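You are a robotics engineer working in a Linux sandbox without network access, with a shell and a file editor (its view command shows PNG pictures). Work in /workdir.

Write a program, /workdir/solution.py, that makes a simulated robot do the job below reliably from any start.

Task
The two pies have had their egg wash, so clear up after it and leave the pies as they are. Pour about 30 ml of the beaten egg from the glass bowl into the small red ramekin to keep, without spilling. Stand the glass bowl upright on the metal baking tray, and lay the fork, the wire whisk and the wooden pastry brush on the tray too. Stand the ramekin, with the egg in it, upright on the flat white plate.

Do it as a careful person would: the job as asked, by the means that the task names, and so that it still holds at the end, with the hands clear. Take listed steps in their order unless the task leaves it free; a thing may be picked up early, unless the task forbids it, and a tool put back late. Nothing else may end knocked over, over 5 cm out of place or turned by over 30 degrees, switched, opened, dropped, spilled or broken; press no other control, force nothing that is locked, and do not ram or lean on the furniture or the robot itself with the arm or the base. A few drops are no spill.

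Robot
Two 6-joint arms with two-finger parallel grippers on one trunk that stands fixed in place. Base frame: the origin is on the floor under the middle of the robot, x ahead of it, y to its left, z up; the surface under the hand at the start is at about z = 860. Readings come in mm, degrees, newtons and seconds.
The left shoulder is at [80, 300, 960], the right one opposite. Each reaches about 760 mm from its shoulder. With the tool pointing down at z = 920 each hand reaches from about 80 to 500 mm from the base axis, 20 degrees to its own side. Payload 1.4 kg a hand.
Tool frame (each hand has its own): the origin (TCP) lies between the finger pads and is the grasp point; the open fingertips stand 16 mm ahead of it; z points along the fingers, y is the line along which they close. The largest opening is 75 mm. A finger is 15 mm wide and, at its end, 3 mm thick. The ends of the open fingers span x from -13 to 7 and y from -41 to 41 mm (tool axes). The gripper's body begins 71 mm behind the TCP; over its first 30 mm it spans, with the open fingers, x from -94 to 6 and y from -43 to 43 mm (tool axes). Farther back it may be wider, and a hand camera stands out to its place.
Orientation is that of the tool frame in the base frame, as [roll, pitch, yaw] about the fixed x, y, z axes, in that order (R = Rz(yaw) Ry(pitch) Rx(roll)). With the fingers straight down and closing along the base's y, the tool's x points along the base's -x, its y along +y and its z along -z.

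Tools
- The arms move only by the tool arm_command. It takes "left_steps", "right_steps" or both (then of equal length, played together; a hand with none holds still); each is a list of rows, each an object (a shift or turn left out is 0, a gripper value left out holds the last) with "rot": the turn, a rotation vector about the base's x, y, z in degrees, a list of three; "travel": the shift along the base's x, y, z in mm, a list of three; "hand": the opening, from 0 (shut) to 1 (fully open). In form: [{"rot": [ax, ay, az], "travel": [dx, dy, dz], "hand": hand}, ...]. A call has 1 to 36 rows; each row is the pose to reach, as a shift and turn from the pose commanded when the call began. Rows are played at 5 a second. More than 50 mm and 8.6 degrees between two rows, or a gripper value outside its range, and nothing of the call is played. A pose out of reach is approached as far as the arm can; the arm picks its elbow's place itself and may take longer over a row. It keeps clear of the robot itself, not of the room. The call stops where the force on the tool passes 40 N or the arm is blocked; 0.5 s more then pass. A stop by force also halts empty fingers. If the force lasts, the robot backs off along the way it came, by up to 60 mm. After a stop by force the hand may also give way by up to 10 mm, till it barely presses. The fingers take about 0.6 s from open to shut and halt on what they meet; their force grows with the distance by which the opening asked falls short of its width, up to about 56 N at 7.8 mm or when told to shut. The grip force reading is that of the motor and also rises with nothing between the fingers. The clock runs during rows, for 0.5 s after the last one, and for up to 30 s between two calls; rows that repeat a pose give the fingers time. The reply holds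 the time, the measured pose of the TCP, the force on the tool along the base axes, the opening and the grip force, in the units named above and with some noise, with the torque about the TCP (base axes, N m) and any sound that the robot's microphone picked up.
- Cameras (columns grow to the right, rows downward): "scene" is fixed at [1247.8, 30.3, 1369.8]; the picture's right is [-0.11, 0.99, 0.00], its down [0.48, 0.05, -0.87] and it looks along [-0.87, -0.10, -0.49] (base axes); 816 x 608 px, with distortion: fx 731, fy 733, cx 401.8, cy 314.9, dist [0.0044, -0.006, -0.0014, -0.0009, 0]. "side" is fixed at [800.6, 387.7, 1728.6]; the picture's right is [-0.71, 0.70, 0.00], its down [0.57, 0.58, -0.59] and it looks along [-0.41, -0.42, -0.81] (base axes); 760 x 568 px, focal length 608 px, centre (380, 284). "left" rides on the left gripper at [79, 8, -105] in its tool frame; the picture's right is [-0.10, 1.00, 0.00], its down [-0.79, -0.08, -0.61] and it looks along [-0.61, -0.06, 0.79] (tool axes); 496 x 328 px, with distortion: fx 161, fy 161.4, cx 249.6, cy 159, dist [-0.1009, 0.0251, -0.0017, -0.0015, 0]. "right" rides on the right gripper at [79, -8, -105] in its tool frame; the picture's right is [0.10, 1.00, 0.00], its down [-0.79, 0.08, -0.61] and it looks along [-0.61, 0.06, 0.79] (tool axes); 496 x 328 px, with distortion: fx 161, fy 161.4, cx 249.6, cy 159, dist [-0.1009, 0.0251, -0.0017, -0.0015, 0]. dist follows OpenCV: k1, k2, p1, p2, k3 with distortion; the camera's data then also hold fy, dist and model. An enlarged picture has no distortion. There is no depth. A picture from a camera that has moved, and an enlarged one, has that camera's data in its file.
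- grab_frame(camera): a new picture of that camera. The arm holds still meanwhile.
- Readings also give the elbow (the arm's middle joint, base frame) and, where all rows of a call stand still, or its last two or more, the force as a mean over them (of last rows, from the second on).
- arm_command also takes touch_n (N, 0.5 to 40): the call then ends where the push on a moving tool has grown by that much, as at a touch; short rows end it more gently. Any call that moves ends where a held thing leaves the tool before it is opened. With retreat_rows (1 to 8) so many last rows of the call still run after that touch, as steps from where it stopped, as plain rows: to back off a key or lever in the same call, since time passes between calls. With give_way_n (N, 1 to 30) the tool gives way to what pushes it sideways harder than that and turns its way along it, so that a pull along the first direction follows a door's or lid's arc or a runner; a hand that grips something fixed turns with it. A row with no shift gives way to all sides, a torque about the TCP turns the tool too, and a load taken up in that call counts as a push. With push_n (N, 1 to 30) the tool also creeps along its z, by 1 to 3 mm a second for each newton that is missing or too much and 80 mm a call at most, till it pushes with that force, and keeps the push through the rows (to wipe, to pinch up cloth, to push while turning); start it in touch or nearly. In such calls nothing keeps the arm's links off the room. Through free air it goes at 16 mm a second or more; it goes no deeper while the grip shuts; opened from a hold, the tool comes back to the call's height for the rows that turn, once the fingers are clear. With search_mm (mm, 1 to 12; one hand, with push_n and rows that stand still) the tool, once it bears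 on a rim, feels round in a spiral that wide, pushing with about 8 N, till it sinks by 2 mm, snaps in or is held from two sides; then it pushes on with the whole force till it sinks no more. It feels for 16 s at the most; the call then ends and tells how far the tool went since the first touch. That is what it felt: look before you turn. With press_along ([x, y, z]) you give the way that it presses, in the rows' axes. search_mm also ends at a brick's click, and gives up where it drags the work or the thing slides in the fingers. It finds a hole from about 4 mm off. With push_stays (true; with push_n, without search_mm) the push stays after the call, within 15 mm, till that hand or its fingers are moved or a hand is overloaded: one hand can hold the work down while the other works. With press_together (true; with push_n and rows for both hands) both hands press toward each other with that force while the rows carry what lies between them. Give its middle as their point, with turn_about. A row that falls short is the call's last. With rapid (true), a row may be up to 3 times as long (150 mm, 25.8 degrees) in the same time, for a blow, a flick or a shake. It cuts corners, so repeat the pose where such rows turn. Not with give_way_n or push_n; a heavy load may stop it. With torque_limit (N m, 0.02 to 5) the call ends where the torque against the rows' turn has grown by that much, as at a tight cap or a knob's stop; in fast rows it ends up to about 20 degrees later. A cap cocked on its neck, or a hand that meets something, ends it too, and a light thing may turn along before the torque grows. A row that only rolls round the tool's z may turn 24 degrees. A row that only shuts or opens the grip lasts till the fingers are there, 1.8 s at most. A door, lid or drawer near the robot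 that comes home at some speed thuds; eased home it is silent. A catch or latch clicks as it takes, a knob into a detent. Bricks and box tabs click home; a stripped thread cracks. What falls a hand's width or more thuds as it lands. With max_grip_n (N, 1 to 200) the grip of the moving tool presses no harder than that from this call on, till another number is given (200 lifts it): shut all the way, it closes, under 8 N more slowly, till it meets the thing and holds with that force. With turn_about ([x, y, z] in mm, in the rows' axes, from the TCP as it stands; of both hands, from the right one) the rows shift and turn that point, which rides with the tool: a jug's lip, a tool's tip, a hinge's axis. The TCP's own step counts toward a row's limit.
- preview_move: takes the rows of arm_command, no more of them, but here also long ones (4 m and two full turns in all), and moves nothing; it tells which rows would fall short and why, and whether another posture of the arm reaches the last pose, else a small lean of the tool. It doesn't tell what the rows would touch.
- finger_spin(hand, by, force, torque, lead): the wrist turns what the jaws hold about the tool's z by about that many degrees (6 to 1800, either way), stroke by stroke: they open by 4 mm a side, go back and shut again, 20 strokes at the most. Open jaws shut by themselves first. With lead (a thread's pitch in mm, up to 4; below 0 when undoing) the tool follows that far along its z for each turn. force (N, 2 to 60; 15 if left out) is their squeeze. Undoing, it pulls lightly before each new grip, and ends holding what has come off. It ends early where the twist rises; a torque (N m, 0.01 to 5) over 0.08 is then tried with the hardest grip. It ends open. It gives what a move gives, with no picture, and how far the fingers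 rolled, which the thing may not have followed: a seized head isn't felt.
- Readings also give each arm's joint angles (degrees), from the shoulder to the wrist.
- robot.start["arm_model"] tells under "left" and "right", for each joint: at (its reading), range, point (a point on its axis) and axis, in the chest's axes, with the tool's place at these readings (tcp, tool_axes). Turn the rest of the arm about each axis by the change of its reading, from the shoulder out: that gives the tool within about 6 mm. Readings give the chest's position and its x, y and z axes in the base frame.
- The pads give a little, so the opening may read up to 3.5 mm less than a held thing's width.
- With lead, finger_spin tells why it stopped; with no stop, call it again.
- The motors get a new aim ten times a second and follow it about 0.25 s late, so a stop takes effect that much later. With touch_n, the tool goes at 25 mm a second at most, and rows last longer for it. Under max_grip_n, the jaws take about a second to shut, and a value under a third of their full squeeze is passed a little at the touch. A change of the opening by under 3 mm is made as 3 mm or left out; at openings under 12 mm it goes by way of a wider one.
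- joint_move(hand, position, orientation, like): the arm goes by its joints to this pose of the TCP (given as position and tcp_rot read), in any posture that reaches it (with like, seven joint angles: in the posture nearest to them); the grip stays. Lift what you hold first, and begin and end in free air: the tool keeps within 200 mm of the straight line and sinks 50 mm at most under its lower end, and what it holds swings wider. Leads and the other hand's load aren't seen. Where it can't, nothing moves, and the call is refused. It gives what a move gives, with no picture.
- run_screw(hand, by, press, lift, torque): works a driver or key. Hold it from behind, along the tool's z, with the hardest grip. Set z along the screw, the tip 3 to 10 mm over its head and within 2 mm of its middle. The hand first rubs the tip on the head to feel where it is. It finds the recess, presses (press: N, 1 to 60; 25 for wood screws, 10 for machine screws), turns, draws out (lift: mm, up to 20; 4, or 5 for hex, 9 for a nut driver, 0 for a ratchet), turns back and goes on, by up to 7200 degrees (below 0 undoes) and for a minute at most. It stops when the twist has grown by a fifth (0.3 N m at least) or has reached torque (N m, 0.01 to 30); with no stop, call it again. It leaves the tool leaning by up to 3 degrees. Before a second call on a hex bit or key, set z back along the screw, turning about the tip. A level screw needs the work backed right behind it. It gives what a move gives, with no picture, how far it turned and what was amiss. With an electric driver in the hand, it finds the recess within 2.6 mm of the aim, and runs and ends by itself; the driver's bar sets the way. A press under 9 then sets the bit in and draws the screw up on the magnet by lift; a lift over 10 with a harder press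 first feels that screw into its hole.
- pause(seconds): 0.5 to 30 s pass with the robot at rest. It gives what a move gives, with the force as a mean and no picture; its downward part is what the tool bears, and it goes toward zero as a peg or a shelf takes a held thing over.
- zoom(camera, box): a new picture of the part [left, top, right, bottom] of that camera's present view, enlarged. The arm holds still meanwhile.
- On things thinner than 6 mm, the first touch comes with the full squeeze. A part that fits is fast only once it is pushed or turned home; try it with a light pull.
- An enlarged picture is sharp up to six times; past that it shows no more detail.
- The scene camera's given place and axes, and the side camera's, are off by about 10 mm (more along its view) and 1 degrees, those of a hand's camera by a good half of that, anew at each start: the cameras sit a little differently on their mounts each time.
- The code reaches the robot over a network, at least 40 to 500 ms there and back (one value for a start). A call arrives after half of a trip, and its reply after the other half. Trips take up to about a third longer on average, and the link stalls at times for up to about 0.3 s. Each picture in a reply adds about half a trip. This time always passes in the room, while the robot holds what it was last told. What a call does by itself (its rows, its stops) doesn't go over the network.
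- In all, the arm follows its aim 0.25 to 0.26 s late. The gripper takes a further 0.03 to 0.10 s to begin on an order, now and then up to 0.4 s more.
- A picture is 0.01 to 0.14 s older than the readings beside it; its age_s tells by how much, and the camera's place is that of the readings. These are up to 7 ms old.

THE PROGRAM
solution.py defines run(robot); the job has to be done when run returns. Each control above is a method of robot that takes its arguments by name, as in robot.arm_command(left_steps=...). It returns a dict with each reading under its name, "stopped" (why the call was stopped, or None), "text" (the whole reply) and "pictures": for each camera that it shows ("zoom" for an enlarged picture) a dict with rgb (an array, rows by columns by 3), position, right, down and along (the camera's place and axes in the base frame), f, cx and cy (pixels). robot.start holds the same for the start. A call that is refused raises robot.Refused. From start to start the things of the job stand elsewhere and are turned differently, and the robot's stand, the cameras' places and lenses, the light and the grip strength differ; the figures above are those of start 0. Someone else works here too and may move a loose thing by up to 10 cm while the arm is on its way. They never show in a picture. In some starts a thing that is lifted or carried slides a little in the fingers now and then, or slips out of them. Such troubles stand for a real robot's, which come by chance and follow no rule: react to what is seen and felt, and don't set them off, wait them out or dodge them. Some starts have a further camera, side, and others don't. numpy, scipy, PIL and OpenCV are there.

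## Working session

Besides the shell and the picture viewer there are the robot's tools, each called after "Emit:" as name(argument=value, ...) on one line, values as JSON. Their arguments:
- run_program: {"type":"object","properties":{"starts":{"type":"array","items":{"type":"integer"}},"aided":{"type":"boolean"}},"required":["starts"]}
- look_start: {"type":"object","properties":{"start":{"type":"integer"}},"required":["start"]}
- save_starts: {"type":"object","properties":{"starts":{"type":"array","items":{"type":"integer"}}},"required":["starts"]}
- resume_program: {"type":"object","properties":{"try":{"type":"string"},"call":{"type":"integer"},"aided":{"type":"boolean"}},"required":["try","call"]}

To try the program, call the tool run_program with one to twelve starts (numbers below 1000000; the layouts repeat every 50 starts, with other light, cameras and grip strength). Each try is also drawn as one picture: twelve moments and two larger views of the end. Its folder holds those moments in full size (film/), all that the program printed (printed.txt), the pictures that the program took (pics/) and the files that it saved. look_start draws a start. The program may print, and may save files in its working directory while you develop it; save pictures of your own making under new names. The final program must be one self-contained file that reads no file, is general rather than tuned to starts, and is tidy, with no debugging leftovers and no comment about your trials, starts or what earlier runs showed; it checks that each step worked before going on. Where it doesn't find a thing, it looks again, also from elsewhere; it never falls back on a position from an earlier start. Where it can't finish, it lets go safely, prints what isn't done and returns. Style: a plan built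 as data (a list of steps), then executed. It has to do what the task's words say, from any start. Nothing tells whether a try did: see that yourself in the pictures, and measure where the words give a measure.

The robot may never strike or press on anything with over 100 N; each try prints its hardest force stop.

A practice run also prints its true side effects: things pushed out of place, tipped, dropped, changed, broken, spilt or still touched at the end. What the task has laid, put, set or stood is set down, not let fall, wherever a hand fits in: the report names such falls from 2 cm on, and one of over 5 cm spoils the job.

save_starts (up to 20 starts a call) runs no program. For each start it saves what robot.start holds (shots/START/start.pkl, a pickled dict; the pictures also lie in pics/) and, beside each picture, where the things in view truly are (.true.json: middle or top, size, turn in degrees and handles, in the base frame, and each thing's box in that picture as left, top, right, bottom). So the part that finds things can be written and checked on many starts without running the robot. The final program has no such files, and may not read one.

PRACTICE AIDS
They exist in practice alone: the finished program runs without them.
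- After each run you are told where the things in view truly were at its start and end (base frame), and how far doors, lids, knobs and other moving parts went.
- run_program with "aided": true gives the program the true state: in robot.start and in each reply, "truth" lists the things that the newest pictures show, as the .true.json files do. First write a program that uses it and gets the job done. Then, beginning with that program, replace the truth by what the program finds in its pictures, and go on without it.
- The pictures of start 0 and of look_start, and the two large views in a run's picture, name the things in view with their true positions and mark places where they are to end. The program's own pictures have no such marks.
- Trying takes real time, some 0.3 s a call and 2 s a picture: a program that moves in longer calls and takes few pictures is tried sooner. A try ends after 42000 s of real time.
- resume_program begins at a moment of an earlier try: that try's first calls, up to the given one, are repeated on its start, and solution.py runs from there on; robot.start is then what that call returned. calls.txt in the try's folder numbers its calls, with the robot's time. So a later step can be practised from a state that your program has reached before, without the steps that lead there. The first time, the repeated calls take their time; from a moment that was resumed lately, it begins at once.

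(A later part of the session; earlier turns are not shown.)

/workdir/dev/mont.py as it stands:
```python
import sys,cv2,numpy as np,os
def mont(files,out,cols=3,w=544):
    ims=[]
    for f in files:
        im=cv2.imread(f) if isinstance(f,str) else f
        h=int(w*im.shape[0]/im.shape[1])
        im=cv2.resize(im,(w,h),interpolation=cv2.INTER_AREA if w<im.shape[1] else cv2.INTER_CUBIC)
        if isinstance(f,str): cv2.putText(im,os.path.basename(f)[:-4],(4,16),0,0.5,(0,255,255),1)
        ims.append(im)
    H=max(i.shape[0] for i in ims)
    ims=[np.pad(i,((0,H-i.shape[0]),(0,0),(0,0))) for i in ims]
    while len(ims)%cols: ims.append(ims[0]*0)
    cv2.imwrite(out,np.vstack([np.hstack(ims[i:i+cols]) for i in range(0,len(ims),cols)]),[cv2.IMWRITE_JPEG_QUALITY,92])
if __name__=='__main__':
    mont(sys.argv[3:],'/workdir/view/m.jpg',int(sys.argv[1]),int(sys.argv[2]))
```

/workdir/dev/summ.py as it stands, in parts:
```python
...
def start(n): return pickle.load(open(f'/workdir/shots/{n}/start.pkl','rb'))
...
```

View /workdir/view/m1.jpg

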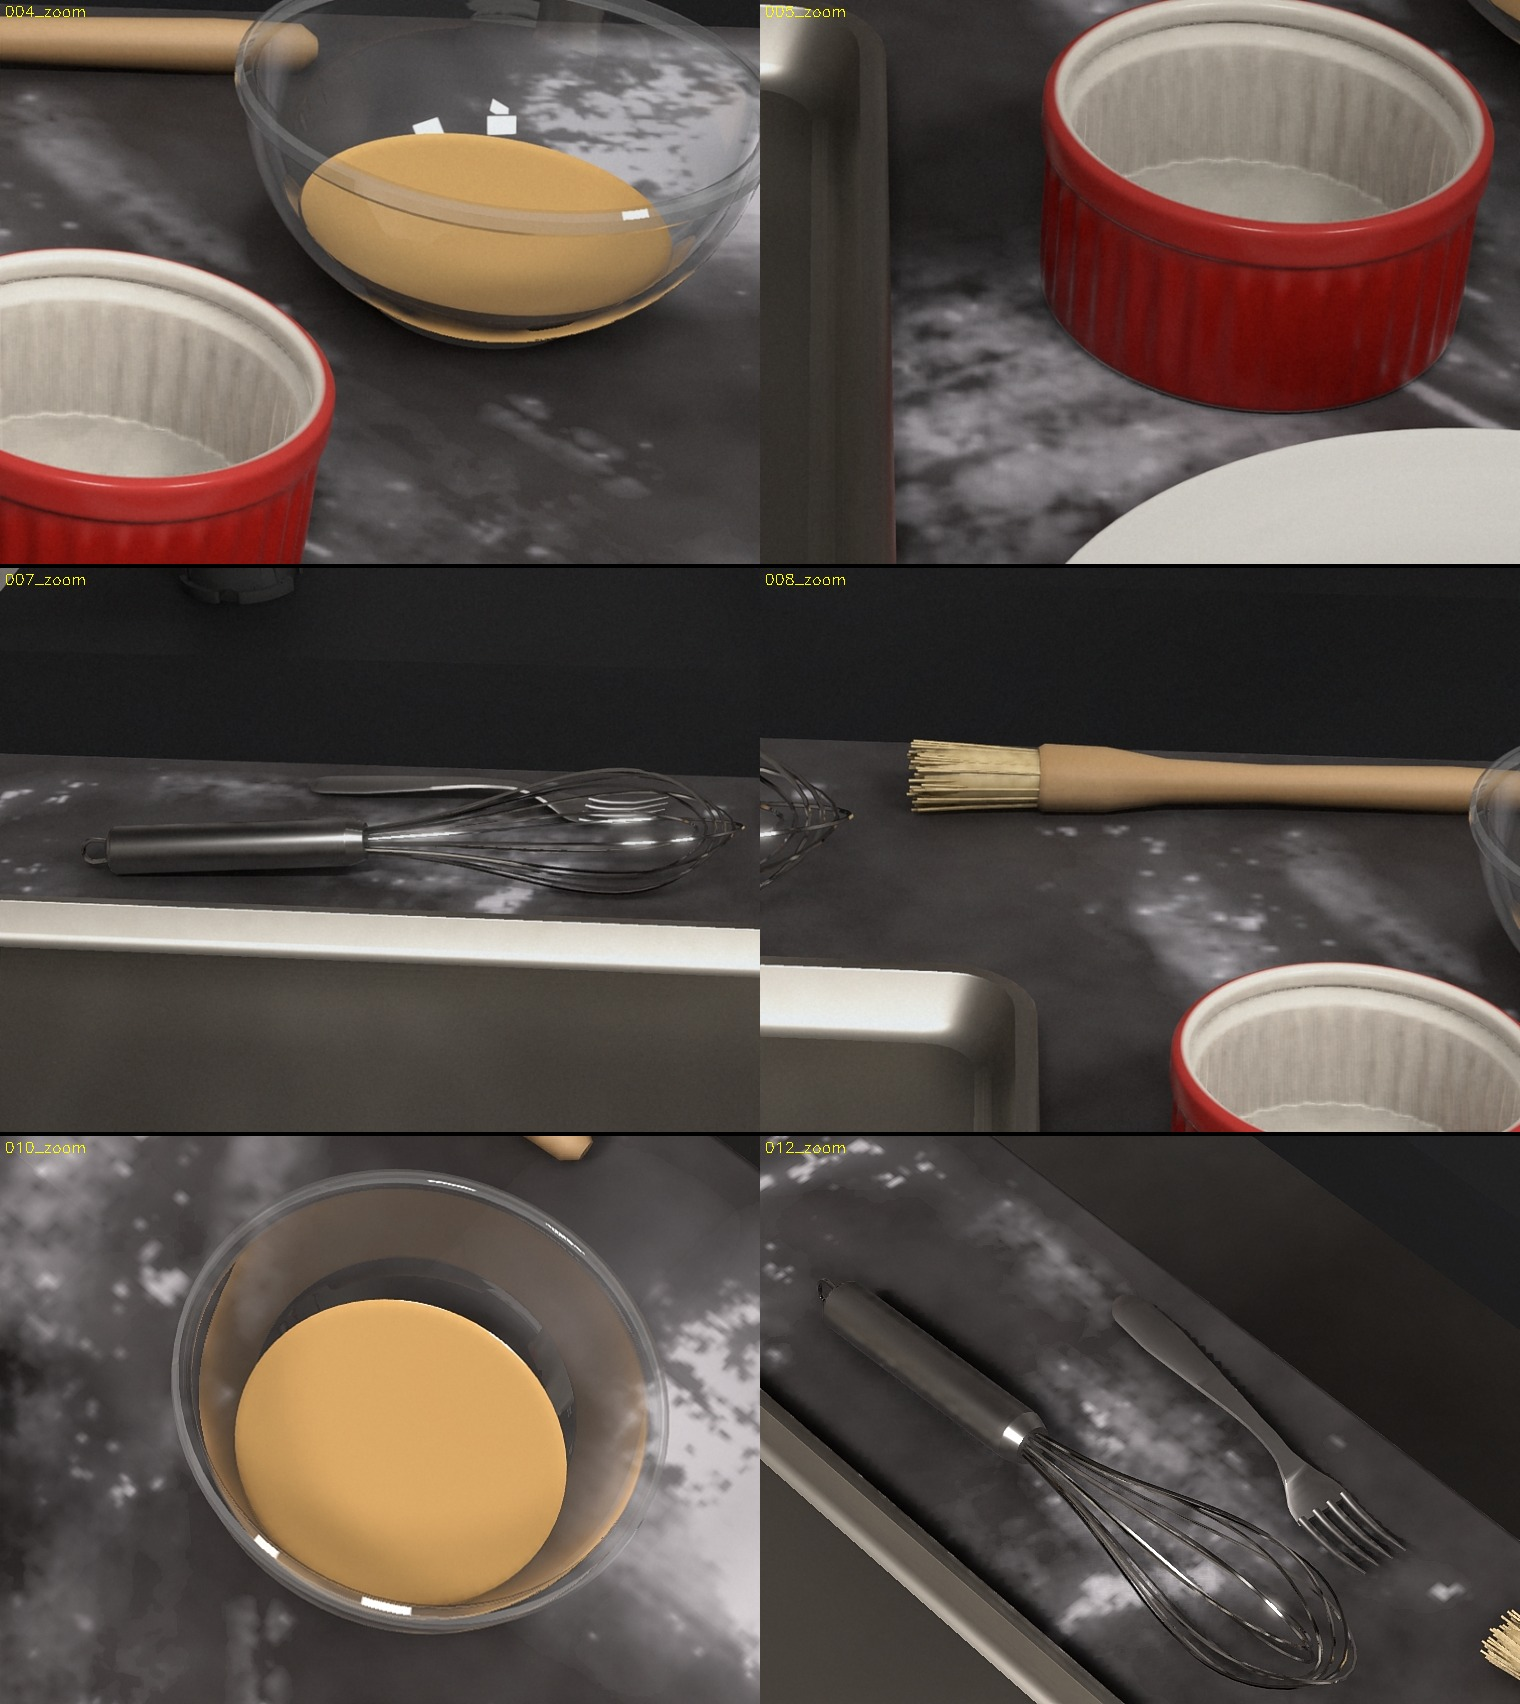

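View /workdir/view/m.jpg

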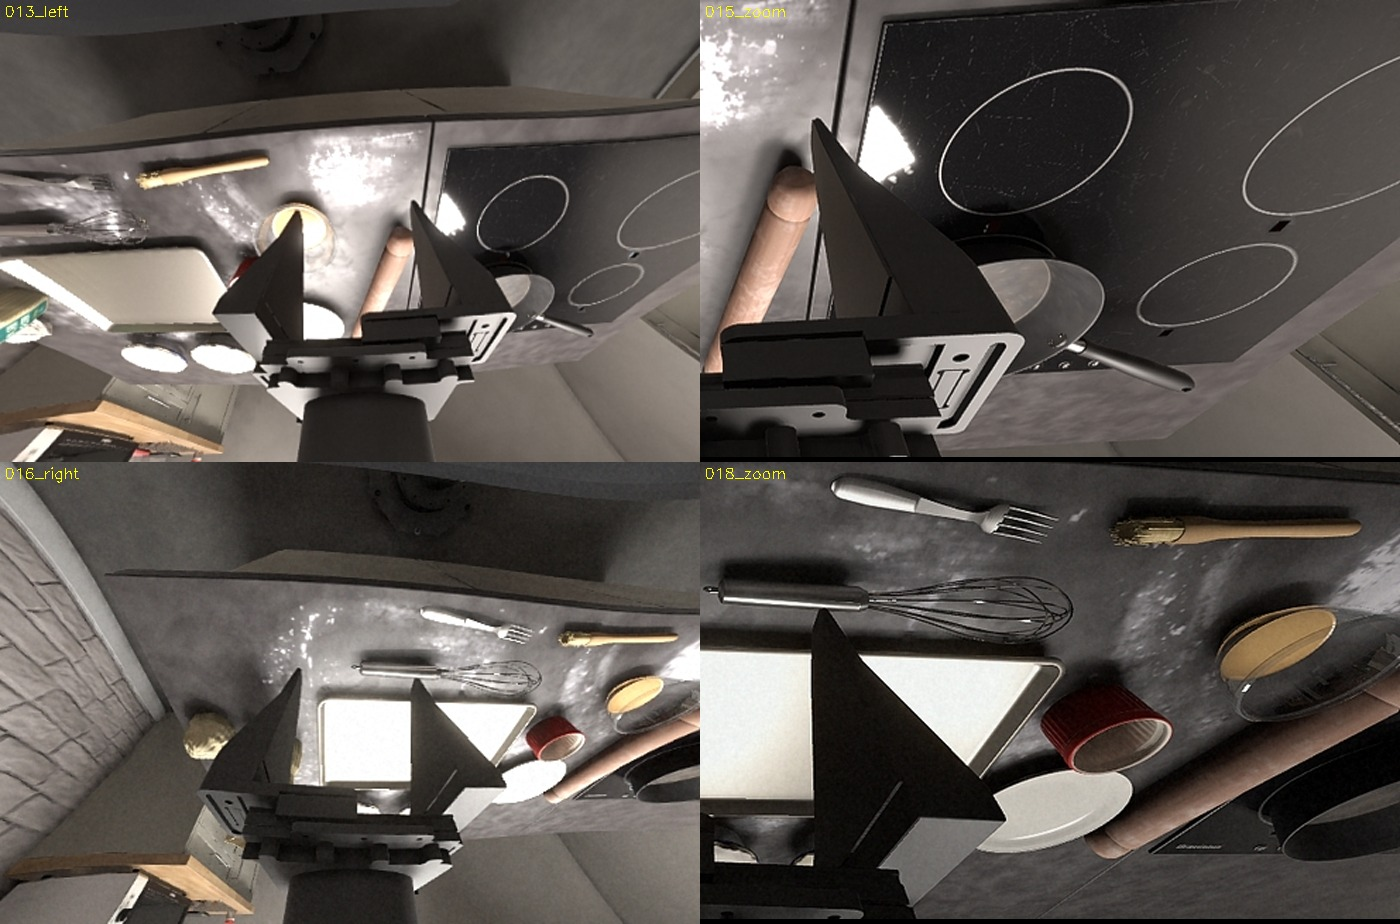

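```bash
cd /workdir; cat > dev/kin.py <<'E'
import numpy as np
from scipy.spatial.transform import Rotation as Rot
def rotv(v): return Rot.from_rotvec(v).as_matrix()
def rod(a,t):
    x,y,z=a; K=np.array([[0,-z,y],[z,0,-x],[-y,x,0]])
    return np.eye(3)+np.sin(t)*K+(1-np.cos(t))*K@K
def RX(d): return rod((1,0,0),np.radians(d))
def RY(d): return rod((0,1,0),np.radians(d))
def RZ(d): return rod((0,0,1),np.radians(d))
def logr(R): return Rot.from_matrix(R).as_rotvec()
def rpy(v): return Rot.from_euler('xyz',v,degrees=True).as_matrix()
DOWN=np.diag([-1.,1,-1])
class Kin:
    def __init__(s,m,chest):
        s.idx=[i for i,a in enumerate(m['axis']) if np.linalg.norm(a)>.5]
        s.at=np.array(m['at'])[s.idx]; s.rng=np.array(m['range'])[s.idx]
        s.pt=np.array(m['point'])[s.idx]+chest; ax=np.array(m['axis'])[s.idx]; s.ax=ax/np.linalg.norm(ax,axis=1)[:,None]
        s.p=np.array(m['tcp'])+chest; s.R=Rot.from_matrix(np.array(m['tool_axes']).T).as_matrix()
    def fk(s,q):
        R=np.eye(3);t=np.zeros(3);P=[];A=[]
        for i in range(6):
            P.append(R@s.pt[i]+t);A.append(R@s.ax[i])
            Q=rod(s.ax[i],np.radians(q[i]-s.at[i]))
            t=t+R@(s.pt[i]-Q@s.pt[i]);R=R@Q
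        return R@s.p+t,R@s.R,np.array(P),np.array(A)
    def ik(s,p,R,q=None,margin=0,it=60):
        q=np.array(s.at if q is None else q,float)
        for _ in range(it):
            p0,R0,P,A=s.fk(q)
            e=np.r_[p-p0,200*logr(R@R0.T)]
            n=np.linalg.norm(e)
            if n<.05: break
            J=np.vstack([np.cross(A,p0-P).T,200*A.T])
            d=np.degrees(np.linalg.solve(J.T@J+np.eye(6)*(5+n*3),J.T@e))
            d*=min(1,25/np.abs(d).max())
            q=np.clip(q+d,s.rng[:,0]+margin,s.rng[:,1]-margin)
        return q,n
E
cat > dev/reach.py <<'E'
from kin import *; from summ import *
s=start(0)
for h in ('left','right'):
    k=Kin(s['arm_model'][h],np.array([0,0,960.]))
    print(np.round(k.R,4),np.round(rpy(s[h+'_tcp_rot']),4))
    p,R,P,A=k.fk([0,0,90,0,90,0]); print(np.round(p,1),np.round(R,3),np.round(P,1),np.round(A,3))
k=Kin(s['arm_model']['left'],np.array([0,0,960.]))
for z in (880,905,950,1000,1050,1100,1150):
  o=[]
  for th in (-15,0,15,30,40,45,50,55,60,70,80):
    ok=[];q=None
    for d in range(100,800,10):
        q,e=k.ik(np.array([60+d,300,z]),RY(-th)@DOWN,q,margin=1,it=25)
        if e<.5: ok.append(d)
    o.append(f'{th}:{ok[0]}-{ok[-1]}' if ok else f'{th}:-')
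  print(z,' '.join(o))
E
cd dev; python3 reach.py
```

```text
[[-1.     -0.0012  0.0066]
 [-0.0013  1.     -0.0068]
 [-0.0066 -0.0068 -1.    ]] [[-1.     -0.0017  0.007 ]
 [-0.0017  1.     -0.007 ]
 [-0.007  -0.007  -1.    ]]
[ 565.3  300.  1240.1] [[-0. -0.  1.]
 [ 0.  1.  0.]
 [-1.  0. -0.]] [[  60.   300.   919.1]
 [  80.   300.   960. ]
 [  80.   299.9 1224. ]
 [ 325.   300.  1284.1]
 [ 399.1  300.  1323.6]
 [ 434.3  300.  1284. ]] [[ 0.  0. -1.]
 [-0.  1.  0.]
 [-0.  1. -0.]
 [-0.  1. -0.]
 [ 0.  0.  1.]
 [-1. -0.  0.]]
[[-0.9999 -0.002   0.0115]
 [-0.0019  0.9999  0.0103]
 [-0.0115  0.0103 -0.9999]] [[-0.9999 -0.0019  0.0122]
 [-0.0017  0.9999  0.0105]
 [-0.0122  0.0105 -0.9999]]
[ 565.3 -300.  1240. ] [[ 0.  0.  1.]
 [-0.  1. -0.]
 [-1. -0.  0.]] [[  60.  -300.   919.1]
 [  80.  -300.   960. ]
 [  80.  -299.9 1224.1]
 [ 325.1 -300.  1284. ]
 [ 399.  -300.  1323.5]
 [ 434.3 -300.  1283.9]] [[ 0.  0.  1.]
 [ 0.  1.  0.]
 [ 0.  1. -0.]
 [ 0.  1. -0.]
 [ 0.  0. -1.]
 [ 1. -0.  0.]]
880 -15:100-370 0:100-460 15:100-530 30:100-590 40:100-640 45:130-660 50:150-680 55:170-690 60:250-710 70:310-740 80:350-760
905 -15:100-350 0:100-440 15:100-520 30:100-580 40:100-630 45:110-650 50:140-670 55:160-690 60:180-710 70:290-740 80:340-760
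950 -15:100-290 0:100-410 15:100-500 30:100-560 40:100-610 45:100-630 50:110-660 55:140-680 60:160-700 70:200-730 80:300-760
1000 -15:- 0:100-340 15:100-460 30:100-540 40:100-590 45:100-610 50:100-630 55:100-660 60:120-680 70:170-720 80:220-750
1050 -15:- 0:- 15:130-400 30:100-500 40:100-560 45:100-580 50:100-610 55:100-630 60:100-650 70:130-700 80:180-730
1100 -15:- 0:- 15:- 30:130-450 40:100-510 45:100-540 50:100-570 55:100-600 60:100-620 70:100-670 80:130-710
1150 -15:- 0:- 15:- 30:230-360 40:140-460 45:110-490 50:100-520 55:100-550 60:100-580 70:100-640 80:100-680
```

```bash
cd /workdir; cat > dev/lib.py <<'E'
import numpy as np, pickle
from kin import *
def proj(p,X):
    d=np.asarray(X,float)-p['position']; z=d@p['along']
    return np.stack([p['cx']+p['f']*(d@p['right'])/z, p['cy']+p['f']*(d@p['down'])/z],-1)
LOG=[]
class Arm:
    def __init__(s,robot,h):
        s.robot=robot;s.h=h
        m=robot.start.get('arm_model') or pickle.load(open('/workdir/shots/0/start.pkl','rb'))['arm_model']
        s.kin=Kin(m[h],np.array([0,0,960.]))
        s.read(robot.start); s.cp,s.cR=s.p.copy(),s.R.copy()
        s.base=np.array([60,300 if h=='left' else -300.])
    def read(s,r):
        h=s.h; s.last=r
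        s.p=np.array(r[h+'_position']);s.R=rpy(r[h+'_tcp_rot']);s.q=np.array(r[h+'_joint angles'])[s.kin.idx]
        s.open=r[h+'_opening'];s.F=np.array(r[h+'_force'])
    def ori(s,p,pitch,roll=0):
        d=np.asarray(p)[:2]-s.base
        return RZ(np.degrees(np.arctan2(d[1],d[0])))@RY(-pitch)@RZ(roll)@DOWN
    def rows(s,poses,hand=None,**kw):
        rows=[]
        for p,R in poses:
            r={'travel':[float(x) for x in p-s.cp],'rot':[float(x) for x in np.degrees(logr(R@s.cR.T))]}
            if hand is not None: r['hand']=hand
            rows.append(r)
        r=s.robot.arm_command(**{s.h+'_steps':rows},**kw)
        s.read(r)
        s.cp,s.cR=poses[-1]
        extra={k:v for k,v in r.items() if 'reach' in k or 'sound' in k or 'heard' in k}
        if r['stopped'] or extra: print('  !!',r['stopped'],extra)
        if r['stopped'] or any('reach' in k for k in extra): s.cp,s.cR=s.p.copy(),s.R.copy()
        return r
    def move(s,p=None,R=None,v=35,w=7,hand=None,hold=0,**kw):
        p=s.cp if p is None else np.array(p,float); R=s.cR if R is None else R
        dv=logr(R@s.cR.T)
        n=int(max(1,np.ceil(np.linalg.norm(p-s.cp)/v),np.ceil(np.degrees(np.linalg.norm(dv))/w)))
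        poses=[(s.cp+(p-s.cp)*(i+1)/n,rotv(dv*(i+1)/n)@s.cR) for i in range(n)]
        poses+=poses[-1:]*hold
        for i in range(0,len(poses),36):
            r=s.rows(poses[i:i+36],hand,**kw)
            if r['stopped']: break
        print(f'{s.h} t={r["clock"]} to',np.round(p),'err',np.round(s.p-p,1),np.round(np.degrees(logr(s.R@R.T)),1),'F',s.F,'open',s.open,r[s.h+'_gripper_force'],'q',np.round(s.q))
        return r
    def pic(s,tag,box=None,cam=None):
        cam=cam or s.h
        r=s.robot.zoom(camera=cam,box=[int(x) for x in box]) if box is not None else s.robot.grab_frame(camera=cam)
        p=r['pictures']['zoom' if box is not None else cam]
        LOG.append(dict(tag=tag,cam=cam,pic=p,p=s.p,R=s.R,q=s.q,open=s.open,truth=r.get('truth'),hand=s.h))
        return p
    def zoom_at(s,tag,cam,X,z=6):
        c=s.robot.start['pictures'].get(cam) if s.robot.start.get('pictures') else None
        if c is None:
            if cam not in CAMS: CAMS[cam]=s.robot.grab_frame(camera=cam)['pictures'][cam]
            c=CAMS[cam]
        H,W=c['rgb'].shape[:2]; u,v=proj(c,X); w,h=W/z/2,H/z/2
        u=np.clip(u,w,W-w);v=np.clip(v,h,H-h)
        return s.pic(tag,[u-w,v-h,u+w,v+h],cam)
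CAMS={}
def save(): pickle.dump(LOG,open('log.pkl','wb'))
def tr(r,name):
    for t in r['truth']:
        if t['name']==name: return t
E
cat > solution.py <<'E'
import sys; sys.path.insert(0,'/workdir/dev')
from lib import *
def run(robot):
    L=Arm(robot,'left');R=Arm(robot,'right')
    try:
        for a,sg in ((L,1),(R,-1)):
            a.pic('pose')
            a.move(a.cp+[0,0,100]); a.pic('pose')
            p=[200,sg*430,1080]; a.move(p,a.ori(p,35))
        for i in range(4):
            for j in range(3):
                L.pic('map',[60+i*160,200+j*113,250+i*160,342+j*113],'side')
        L.pic('full',None,'side');L.pic('full',None,'scene')
        for a,sg in ((L,1),(R,-1)):
            for p,th,ro in (([330,sg*200,1040],15,0),([330,sg*130,960],0,0),([330,sg*130,940],0,sg*57),([400,sg*200,960],0,sg*75),([420,sg*220,1000],20,0),([420,sg*220,970],45,0),([550,sg*120,1000],45,0),([680,sg*160,950],50,0),([550,sg*120,950],25,0),([550,sg*120,950],25,sg*70),([400,sg*100,1060],20,0)):
                a.move(p,a.ori(p,th,ro)); a.pic('pose')
                if th==50: a.zoom_at('grip','side',a.p-[60,0,-40],3); a.zoom_at('grip','scene',a.p-[60,0,-40],2.5)
            p=[200,sg*430,1080]; a.move(p,a.ori(p,35))
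        p=[400,100,950]; L.move(p,RY(-20)@DOWN)
        R.move([400,-150,1000],RZ(90)@RY(-45)@DOWN)
        R.pic('other');R.pic('other',[124,40,372,204])
        L.move(hand=0,hold=4);L.pic('shut');L.pic('shut',[186,100,310,182])
        L.zoom_at('grip','scene',L.p+[0,0,30],5)
    finally: save()
E
```

```text
(no output)
```

Emit:
run_program(starts=[0], aided=true)

```text
start 0: the program ran to its end; ended at 82 s after 80 calls; force stops 0; side effects: none; picture: runs/005_start0/film.png
truly, at the start (base frame, mm): glass bowl middle [421.0, 217.0, 887.0], turned 90.0 degrees; ramekin middle [530.0, 120.0, 883.0], turned 90.0 degrees; baking sheet top [580.0, -150.0, 864.0], turned 90.0 degrees; fork middle [320.0, -127.0, 866.0], turned 83.0 degrees; whisk middle [390.0, -150.0, 887.0], turned 90.0 degrees; pastry brush middle [321.0, 101.0, 869.0], turned -87.0 degrees; side plate middle [700.0, 160.0, 870.0], turned 90.0 degrees; flour bag middle [577.0, -421.0, 946.0], turned 134.0 degrees; rolling pin middle [609.0, 330.0, 881.0], turned -15.0 degrees; baking tray middle [580.0, -150.0, 869.0], turned 90.0 degrees; dough ball middle [538.0, -533.0, 884.0]; pastry trimmings middle [662.0, -506.0, 876.0]
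truly, at the end (base frame, mm): glass bowl middle [421.0, 217.0, 887.0], turned 90.0 degrees; ramekin middle [530.0, 120.0, 883.0], turned 90.0 degrees; baking sheet top [580.0, -150.0, 864.0], turned 90.0 degrees; fork middle [320.0, -127.0, 866.0], turned 83.0 degrees; whisk middle [390.0, -150.0, 887.0], turned 90.0 degrees; pastry brush middle [321.0, 101.0, 869.0], turned -87.0 degrees; side plate middle [700.0, 160.0, 870.0], turned 90.0 degrees; baking tray middle [580.0, -150.0, 869.0], turned 90.0 degrees; rolling pin middle [609.0, 330.0, 881.0], turned -15.0 degrees; flour bag middle [577.0, -421.0, 946.0], turned 134.0 degrees; dough ball middle [538.0, -533.0, 884.0]; meat pie middle [820.0, -70.0, 881.0], turned 90.0 degrees
] F [ 6.1 -2.1  0.4] open 75.1 0.0 q [20. 48. 45. 62. 90. -0.]
left t=34.9 to [550. 120. 950.] err [-1.6 -0.6 -6.9] [ 0.5  0.7 -0.2] F [11.2 -2.5  3. ] open 75.1 0.1 q [15. 39. 64. 53. 88. 65.]
left t=38.2 to [ 400.  100. 1060.] err [ 1.7 -0.8 -6.6] [0.1 1.  0.4] F [ 4.1 -1.7  1. ] open 75.1 0.1 q [30. 23. 59. 79. 90.  0.]
left t=41.5 to [ 200.  430. 1080.] err [-1.8 -0.3  1.1] [-0.   0.1  0.2] F [ 1.6 -0.7  0.7] open 75.1 0.1 q [-43. -35. 108.  71.  90.  -0.]
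right t=44.2 to [ 330. -200. 1040.] err [-0.5 -0.2 -0.6] [-0.2 -0.5 -0.8] F [-4.2 -2.2 -3.5] open 75.1 0.0 q [21.  0. 90. 74. 91.  1.]
right t=45.9 to [ 330. -130.  960.] err [-1.  -0.9  0.8] [ 0.  -0.2 -0.5] F [-2.7 -1.7 -0.8] open 75.1 0.1 q [32. 20. 86. 74. 90.  0.]
right t=48.6 to [ 330. -130.  940.] err [-0.1  0.9 -1.2] [-0.3  0.6  0.6] F [ 2.8  1.7 -0.1] open 75.1 0.0 q [26. 17. 94. 69. 90. 50.]
right t=50.5 to [ 400. -200.  960.] err [ 0.3 -0.9  2.5] [ 0.  -0.6  0.4] F [-6.2 -0.5 -3.4] open 75.1 0.0 q [10. 21. 84. 75. 90. 68.]
right t=53.7 to [ 420. -220. 1000.] err [ 1.4 -1.9 -3.3] [-0.4  0.5 -0.7] F [-1.   0.5 -1.2] open 75.1 0.1 q [12. 13. 86. 62. 90.  0.]
right t=55.5 to [ 420. -220.  970.] err [ 0.3 -0.4 -1.8] [-0.4  0.8 -0.3] F [4.4 1.7 2.2] open 75.1 0.1 q [ 13.  -7. 123.  20.  90.   0.]
right t=57.4 to [ 550. -120. 1000.] err [ 0.5 -1.9  5.9] [ 0.2 -0.4 -0.5] F [-9.4 -3.6 -4.5] open 75.1 0.0 q [20. 24. 78. 32. 90.  0.]
right t=59.4 to [ 680. -160.  950.] err [ 0.9 -1.3  6.5] [-0.1 -0.6  0.3] F [-15.7  -2.9  -3.3] open 75.1 0.1 q [12. 52. 48. 30. 90. -0.]
right t=61.6 to [ 550. -120.  950.] err [ 0.8  0.  -8.4] [-0.1  0.8  0. ] F [10.1  4.1  2.7] open 75.1 0.1 q [20. 48. 47. 61. 90.  0.]
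right t=64.6 to [ 550. -120.  950.] err [-0.2  1.3 -6.8] [-0.7  0.8  0.6] F [ 3.2  2.2 -1.1] open 75.1 0.1 q [15. 40. 63. 54. 88. 65.]
right t=67.9 to [ 400. -100. 1060.] err [ 1.4  0.9 -6. ] [ 0.   0.7 -0.4] F [ 2.4  0.9 -0.4] open 75.1 0.0 q [30. 23. 60. 78. 90.  0.]
right t=71.2 to [ 200. -430. 1080.] err [-2.5 -0.3 -1.4] [0.1 0.3 0.1] F [1.1 1.  2.2] open 75.1 0.0 q [-44. -35. 109.  71.  90.  -1.]
left t=74.3 to [400. 100. 950.] err [0.2 2.1 1.4] [ 0.1 -0.3  0.5] F [-4.7  2.2 -2.8] open 75.1 0.2 q [ 32.  19.  88.  55. 101.  30.]
right t=79.0 to [ 400. -150. 1000.] err [-0.3 -2.3 -1.2] [-0.3 -0.4 -0.6] F [-0.4 -1.1  0.4] open 75.1 0.1 q [ 10.  13.  90.  66.  46. -75.]
left t=81.5 to [400. 100. 950.] err [0.2 1.5 1.4] [ 0.2 -0.2  0.5] F [-3.8  2.9 -1.8] open 0.0 37.7 q [ 32.  19.  88.  55. 101.  30.]
```

```bash
cd /workdir/runs/005_start0; ls; python3 - <<'E'
import pickle,sys
sys.path.insert(0,'/workdir/dev')
from mont import mont
L=pickle.load(open('log.pkl','rb'))
print([l['tag'] for l in L]); print(L[0]['truth'][0])
mont([l['pic']['rgb'][:,:,::-1] for l in L if l['tag'] in('grip','other','shut')],'/workdir/view/m.jpg',3,520)
mont([l['pic']['rgb'][:,:,::-1] for l in L if l['tag'] in('pose',)][4:22],'/workdir/view/m1.jpg',3,496)
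E
```

```text
calls.txt
film
film.png
log.pkl
pics
printed.txt
solution.py
['pose', 'pose', 'pose', 'pose', 'map', 'map', 'map', 'map', 'map', 'map', 'map', 'map', 'map', 'map', 'map', 'map', 'full', 'full', 'pose', 'pose', 'pose', 'pose', 'pose', 'pose', 'pose', 'pose', 'grip', 'grip', 'pose', 'pose', 'pose', 'pose', 'pose', 'pose', 'pose', 'pose', 'pose', 'pose', 'pose', 'grip', 'grip', 'pose', 'pose', 'pose', 'other', 'other', 'shut', 'shut', 'grip']
{'name': 'glass bowl', 'centre': [421.0, 217.0, 887.0], 'size': [114.0, 112.0, 55.0], 'yaw': 90.0, 'tilt': 0, 'foot_top_z': [860.0, 915.0]}
```

View /workdir/view/m.jpg

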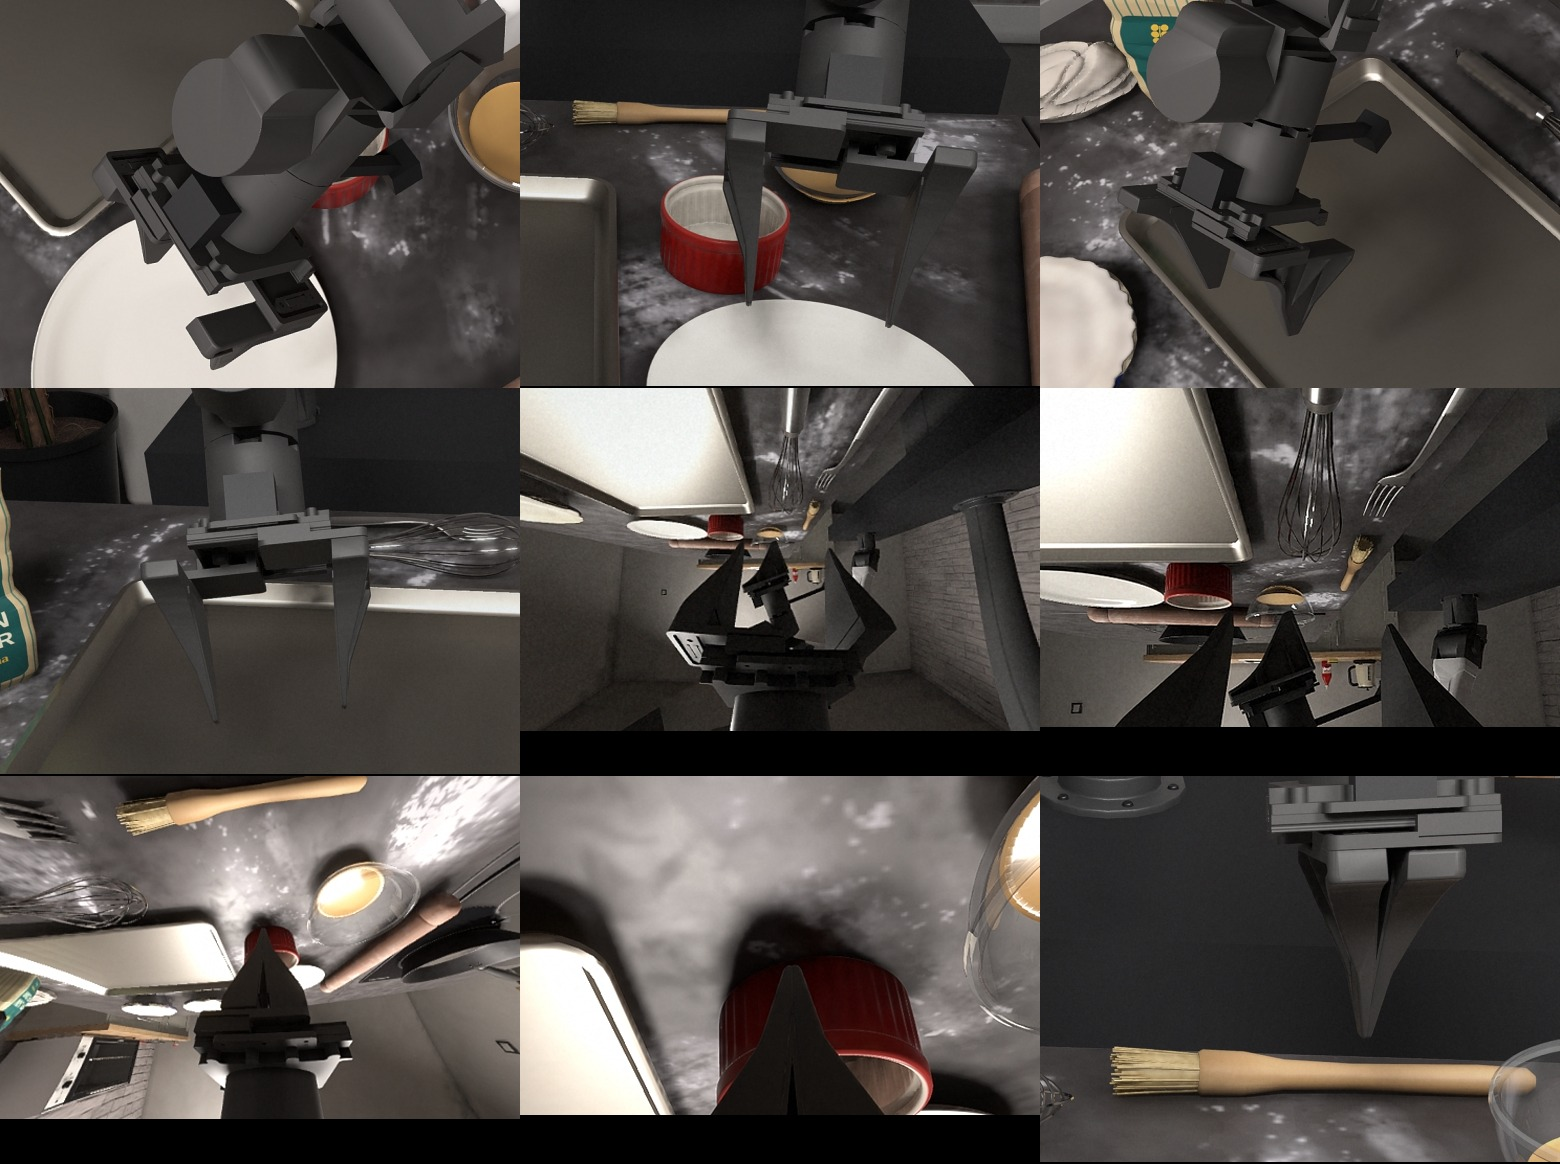

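View /workdir/view/m1.jpg

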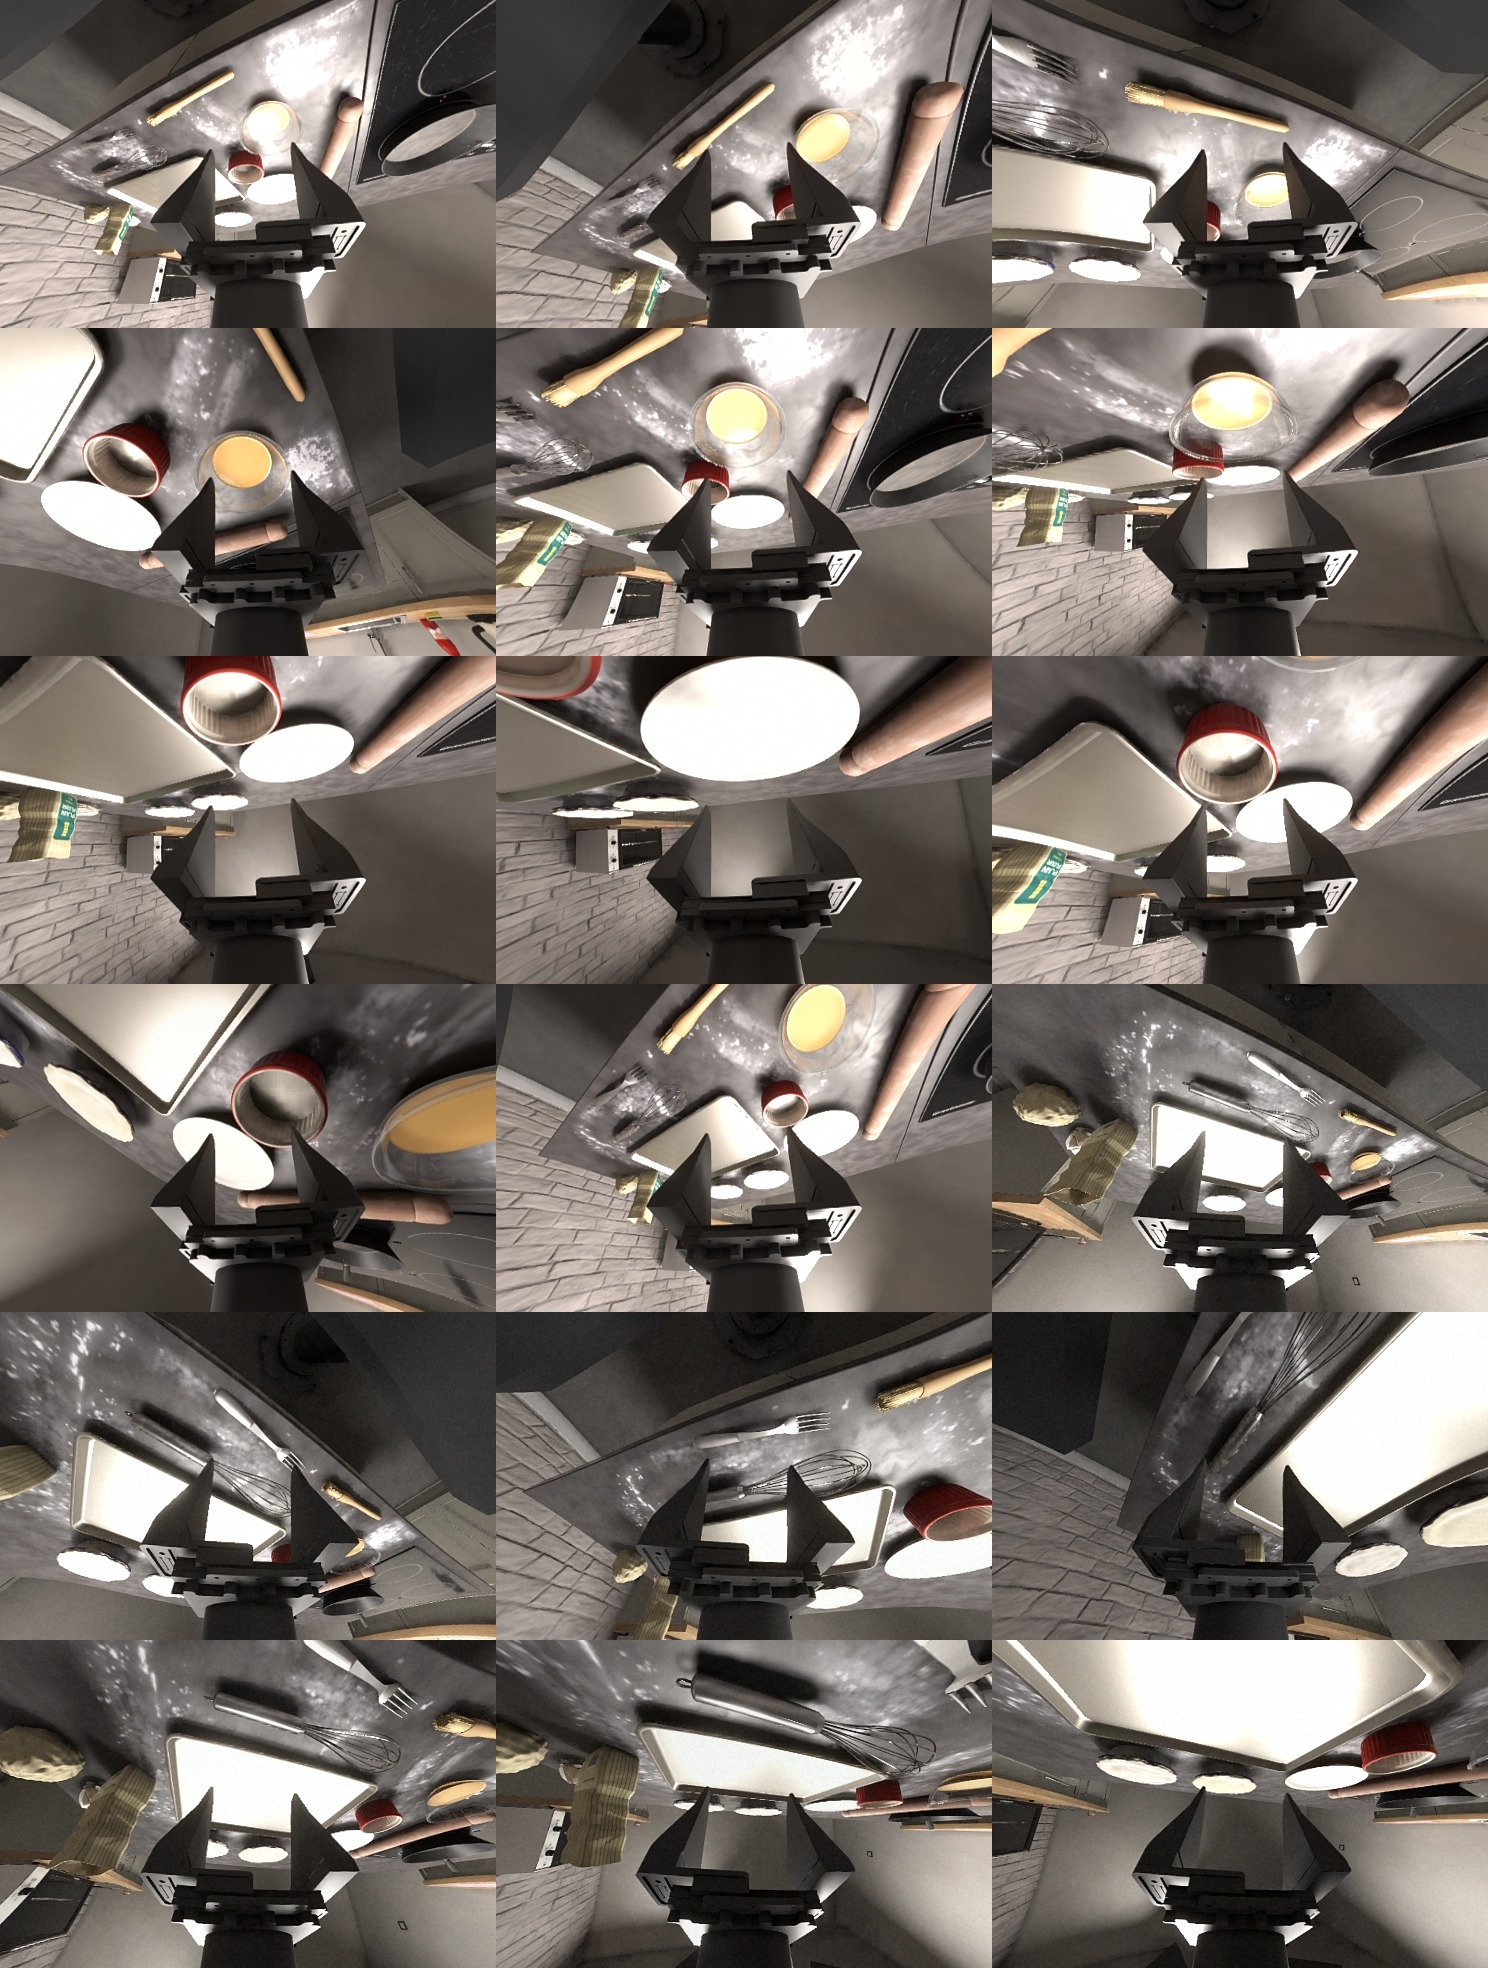

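```bash
cd /workdir; cat > dev/vis.py <<'E'
import numpy as np, cv2, copy
from kin import *
from scipy.optimize import least_squares
class Cam:
    def __init__(s,p):
        s.rgb=p.get('rgb'); s.p=np.array(p['position'],float)
        s.R=Rot.from_matrix(np.array([p['right'],p['down'],p['along']]).T).as_matrix()
        s.K=np.array([[p['f'],0,p['cx']],[0,p.get('fy',p['f']),p['cy']],[0,0,1.]])
        s.dist=np.array(p.get('dist',np.zeros(5)),float)
    def moved(s,x,about=None):
        c=copy.copy(s); Q=rotv(np.radians(x[3:6])); a=s.p if about is None else about
        c.p=a+Q@(s.p-a)+x[:3]; c.R=Q@s.R; return c
    def proj(s,X):
        d=(np.asarray(X,float)-s.p)@s.R
        z=np.maximum(d[...,2],1e-3); x=np.clip(d[...,0]/z,-50,50); y=np.clip(d[...,1]/z,-50,50)
        if s.dist.any():
            k1,k2,p1,p2,k3=s.dist; r2=x*x+y*y; r2c=np.minimum(r2,5); g=1+r2c*(k1+r2c*(k2+r2c*k3))
            x,y=x*g+2*p1*x*y+p2*(r2+2*x*x),y*g+p1*(r2+2*y*y)+2*p2*x*y
        return np.stack([s.K[0,0]*x+s.K[0,2],s.K[1,1]*y+s.K[1,2]],-1)
    def rays(s,uv):
        uv=np.asarray(uv,float).reshape(-1,1,2)
        n=cv2.undistortPointsIter(uv,s.K,s.dist,None,None,(3,30,1e-6))[:,0]
        d=np.c_[n,np.ones(len(n))]@s.R.T
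        return d/np.linalg.norm(d,axis=1)[:,None]
    def onz(s,uv,z):
        d=s.rays(uv); return s.p+d*((z-s.p[2])/d[:,2])[:,None]
    def ortho(s,x0,x1,y0,y1,z,res,img=None):
        X,Y=np.meshgrid(np.arange(x0,x1,res),np.arange(y0,y1,res),indexing='ij')
        uv=s.proj(np.stack([X,Y,np.full_like(X,z,dtype=float)],-1)).astype(np.float32)
        img=s.rgb if img is None else img
        H,W=img.shape[:2]
        ok=(uv[...,0]>=0)&(uv[...,0]<=W-1)&(uv[...,1]>=0)&(uv[...,1]<=H-1)
        return cv2.remap(img,uv[...,0],uv[...,1],cv2.INTER_LINEAR),ok
def circ(c,r,z,n=90):
    a=np.arange(n)*2*np.pi/n
    return np.c_[c[0]+r*np.cos(a),c[1]+r*np.sin(a),np.full(n,z)]
def rrect(c,a,b,r,z,yaw=0,n=8):
    P=[]
    for k,(sx,sy) in enumerate(((1,1),(-1,1),(-1,-1),(1,-1))):
        for t in np.linspace(0,np.pi/2,n)+k*np.pi/2: P.append([sx*(a-r)+r*np.cos(t),sy*(b-r)+r*np.sin(t),0])
    return np.array(P)@RZ(yaw).T+[c[0],c[1],z]
def draw(im,uv,col=(0,255,0),closed=True,k=1):
    cv2.polylines(im,[np.round(np.clip((uv+.5)*k-.5,-1e4,1e4)*16).astype(np.int32)],closed,col,1,cv2.LINE_AA,4)
E
cat > dev/mkmap.py <<'E'
from vis import *; import pickle,json
L=pickle.load(open('/workdir/runs/005_start0/log.pkl','rb'))
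side=Cam([l for l in L if l['tag']=='full'][0]['pic'])
T={t['name']:t for t in json.load(open('/workdir/shots/0/pics/000_side.true.json'))['things']}
M={'ramekin':np.vstack([circ((530,120),44.5,904),circ((530,120),41,861)]),'glass bowl':np.vstack([circ((421,217),56.5,914),circ((421,217),45,880)]),'side plate':circ((700,160),99.5,879),'baking tray':rrect((580,-150),135,195,25,877)}
def res(x):
    c=side.moved(x);o=[]
    for k,P in M.items():
        uv=c.proj(P); o+=list(np.r_[uv.min(0),uv.max(0)]-T[k]['box'])
    return np.r_[o,x[:3]/20,x[3:]/2]
r=least_squares(res,np.zeros(6),loss='soft_l1');print(r.x,np.round(r.fun,1))
acc=0;w=0
for l in L:
    if l['tag']=='map':
        c=Cam(l['pic']).moved(r.x); im,ok=c.ortho(260,900,-480,480,860,.6); acc=acc+im*ok[...,None].astype(float); w=w+ok
im=(acc/np.maximum(w,1)[...,None]).astype(np.uint8)
cv2.imwrite('/workdir/view/m.jpg',im[:,:,::-1])
E
cd dev; python3 mkmap.py
```

```text
[-9.30203267 -9.31813814 -8.22117205 -0.08797708 -0.49825773 -0.35776079] [ 0.5  0.8 -0.8 -1.   2.3  1.2 -0.5 -2.8 -0.2 -0.2  0.3 34.2  0.4  0.1
 -1.1 -1.2 -0.5 -0.5 -0.4 -0.  -0.2 -0.2]
```

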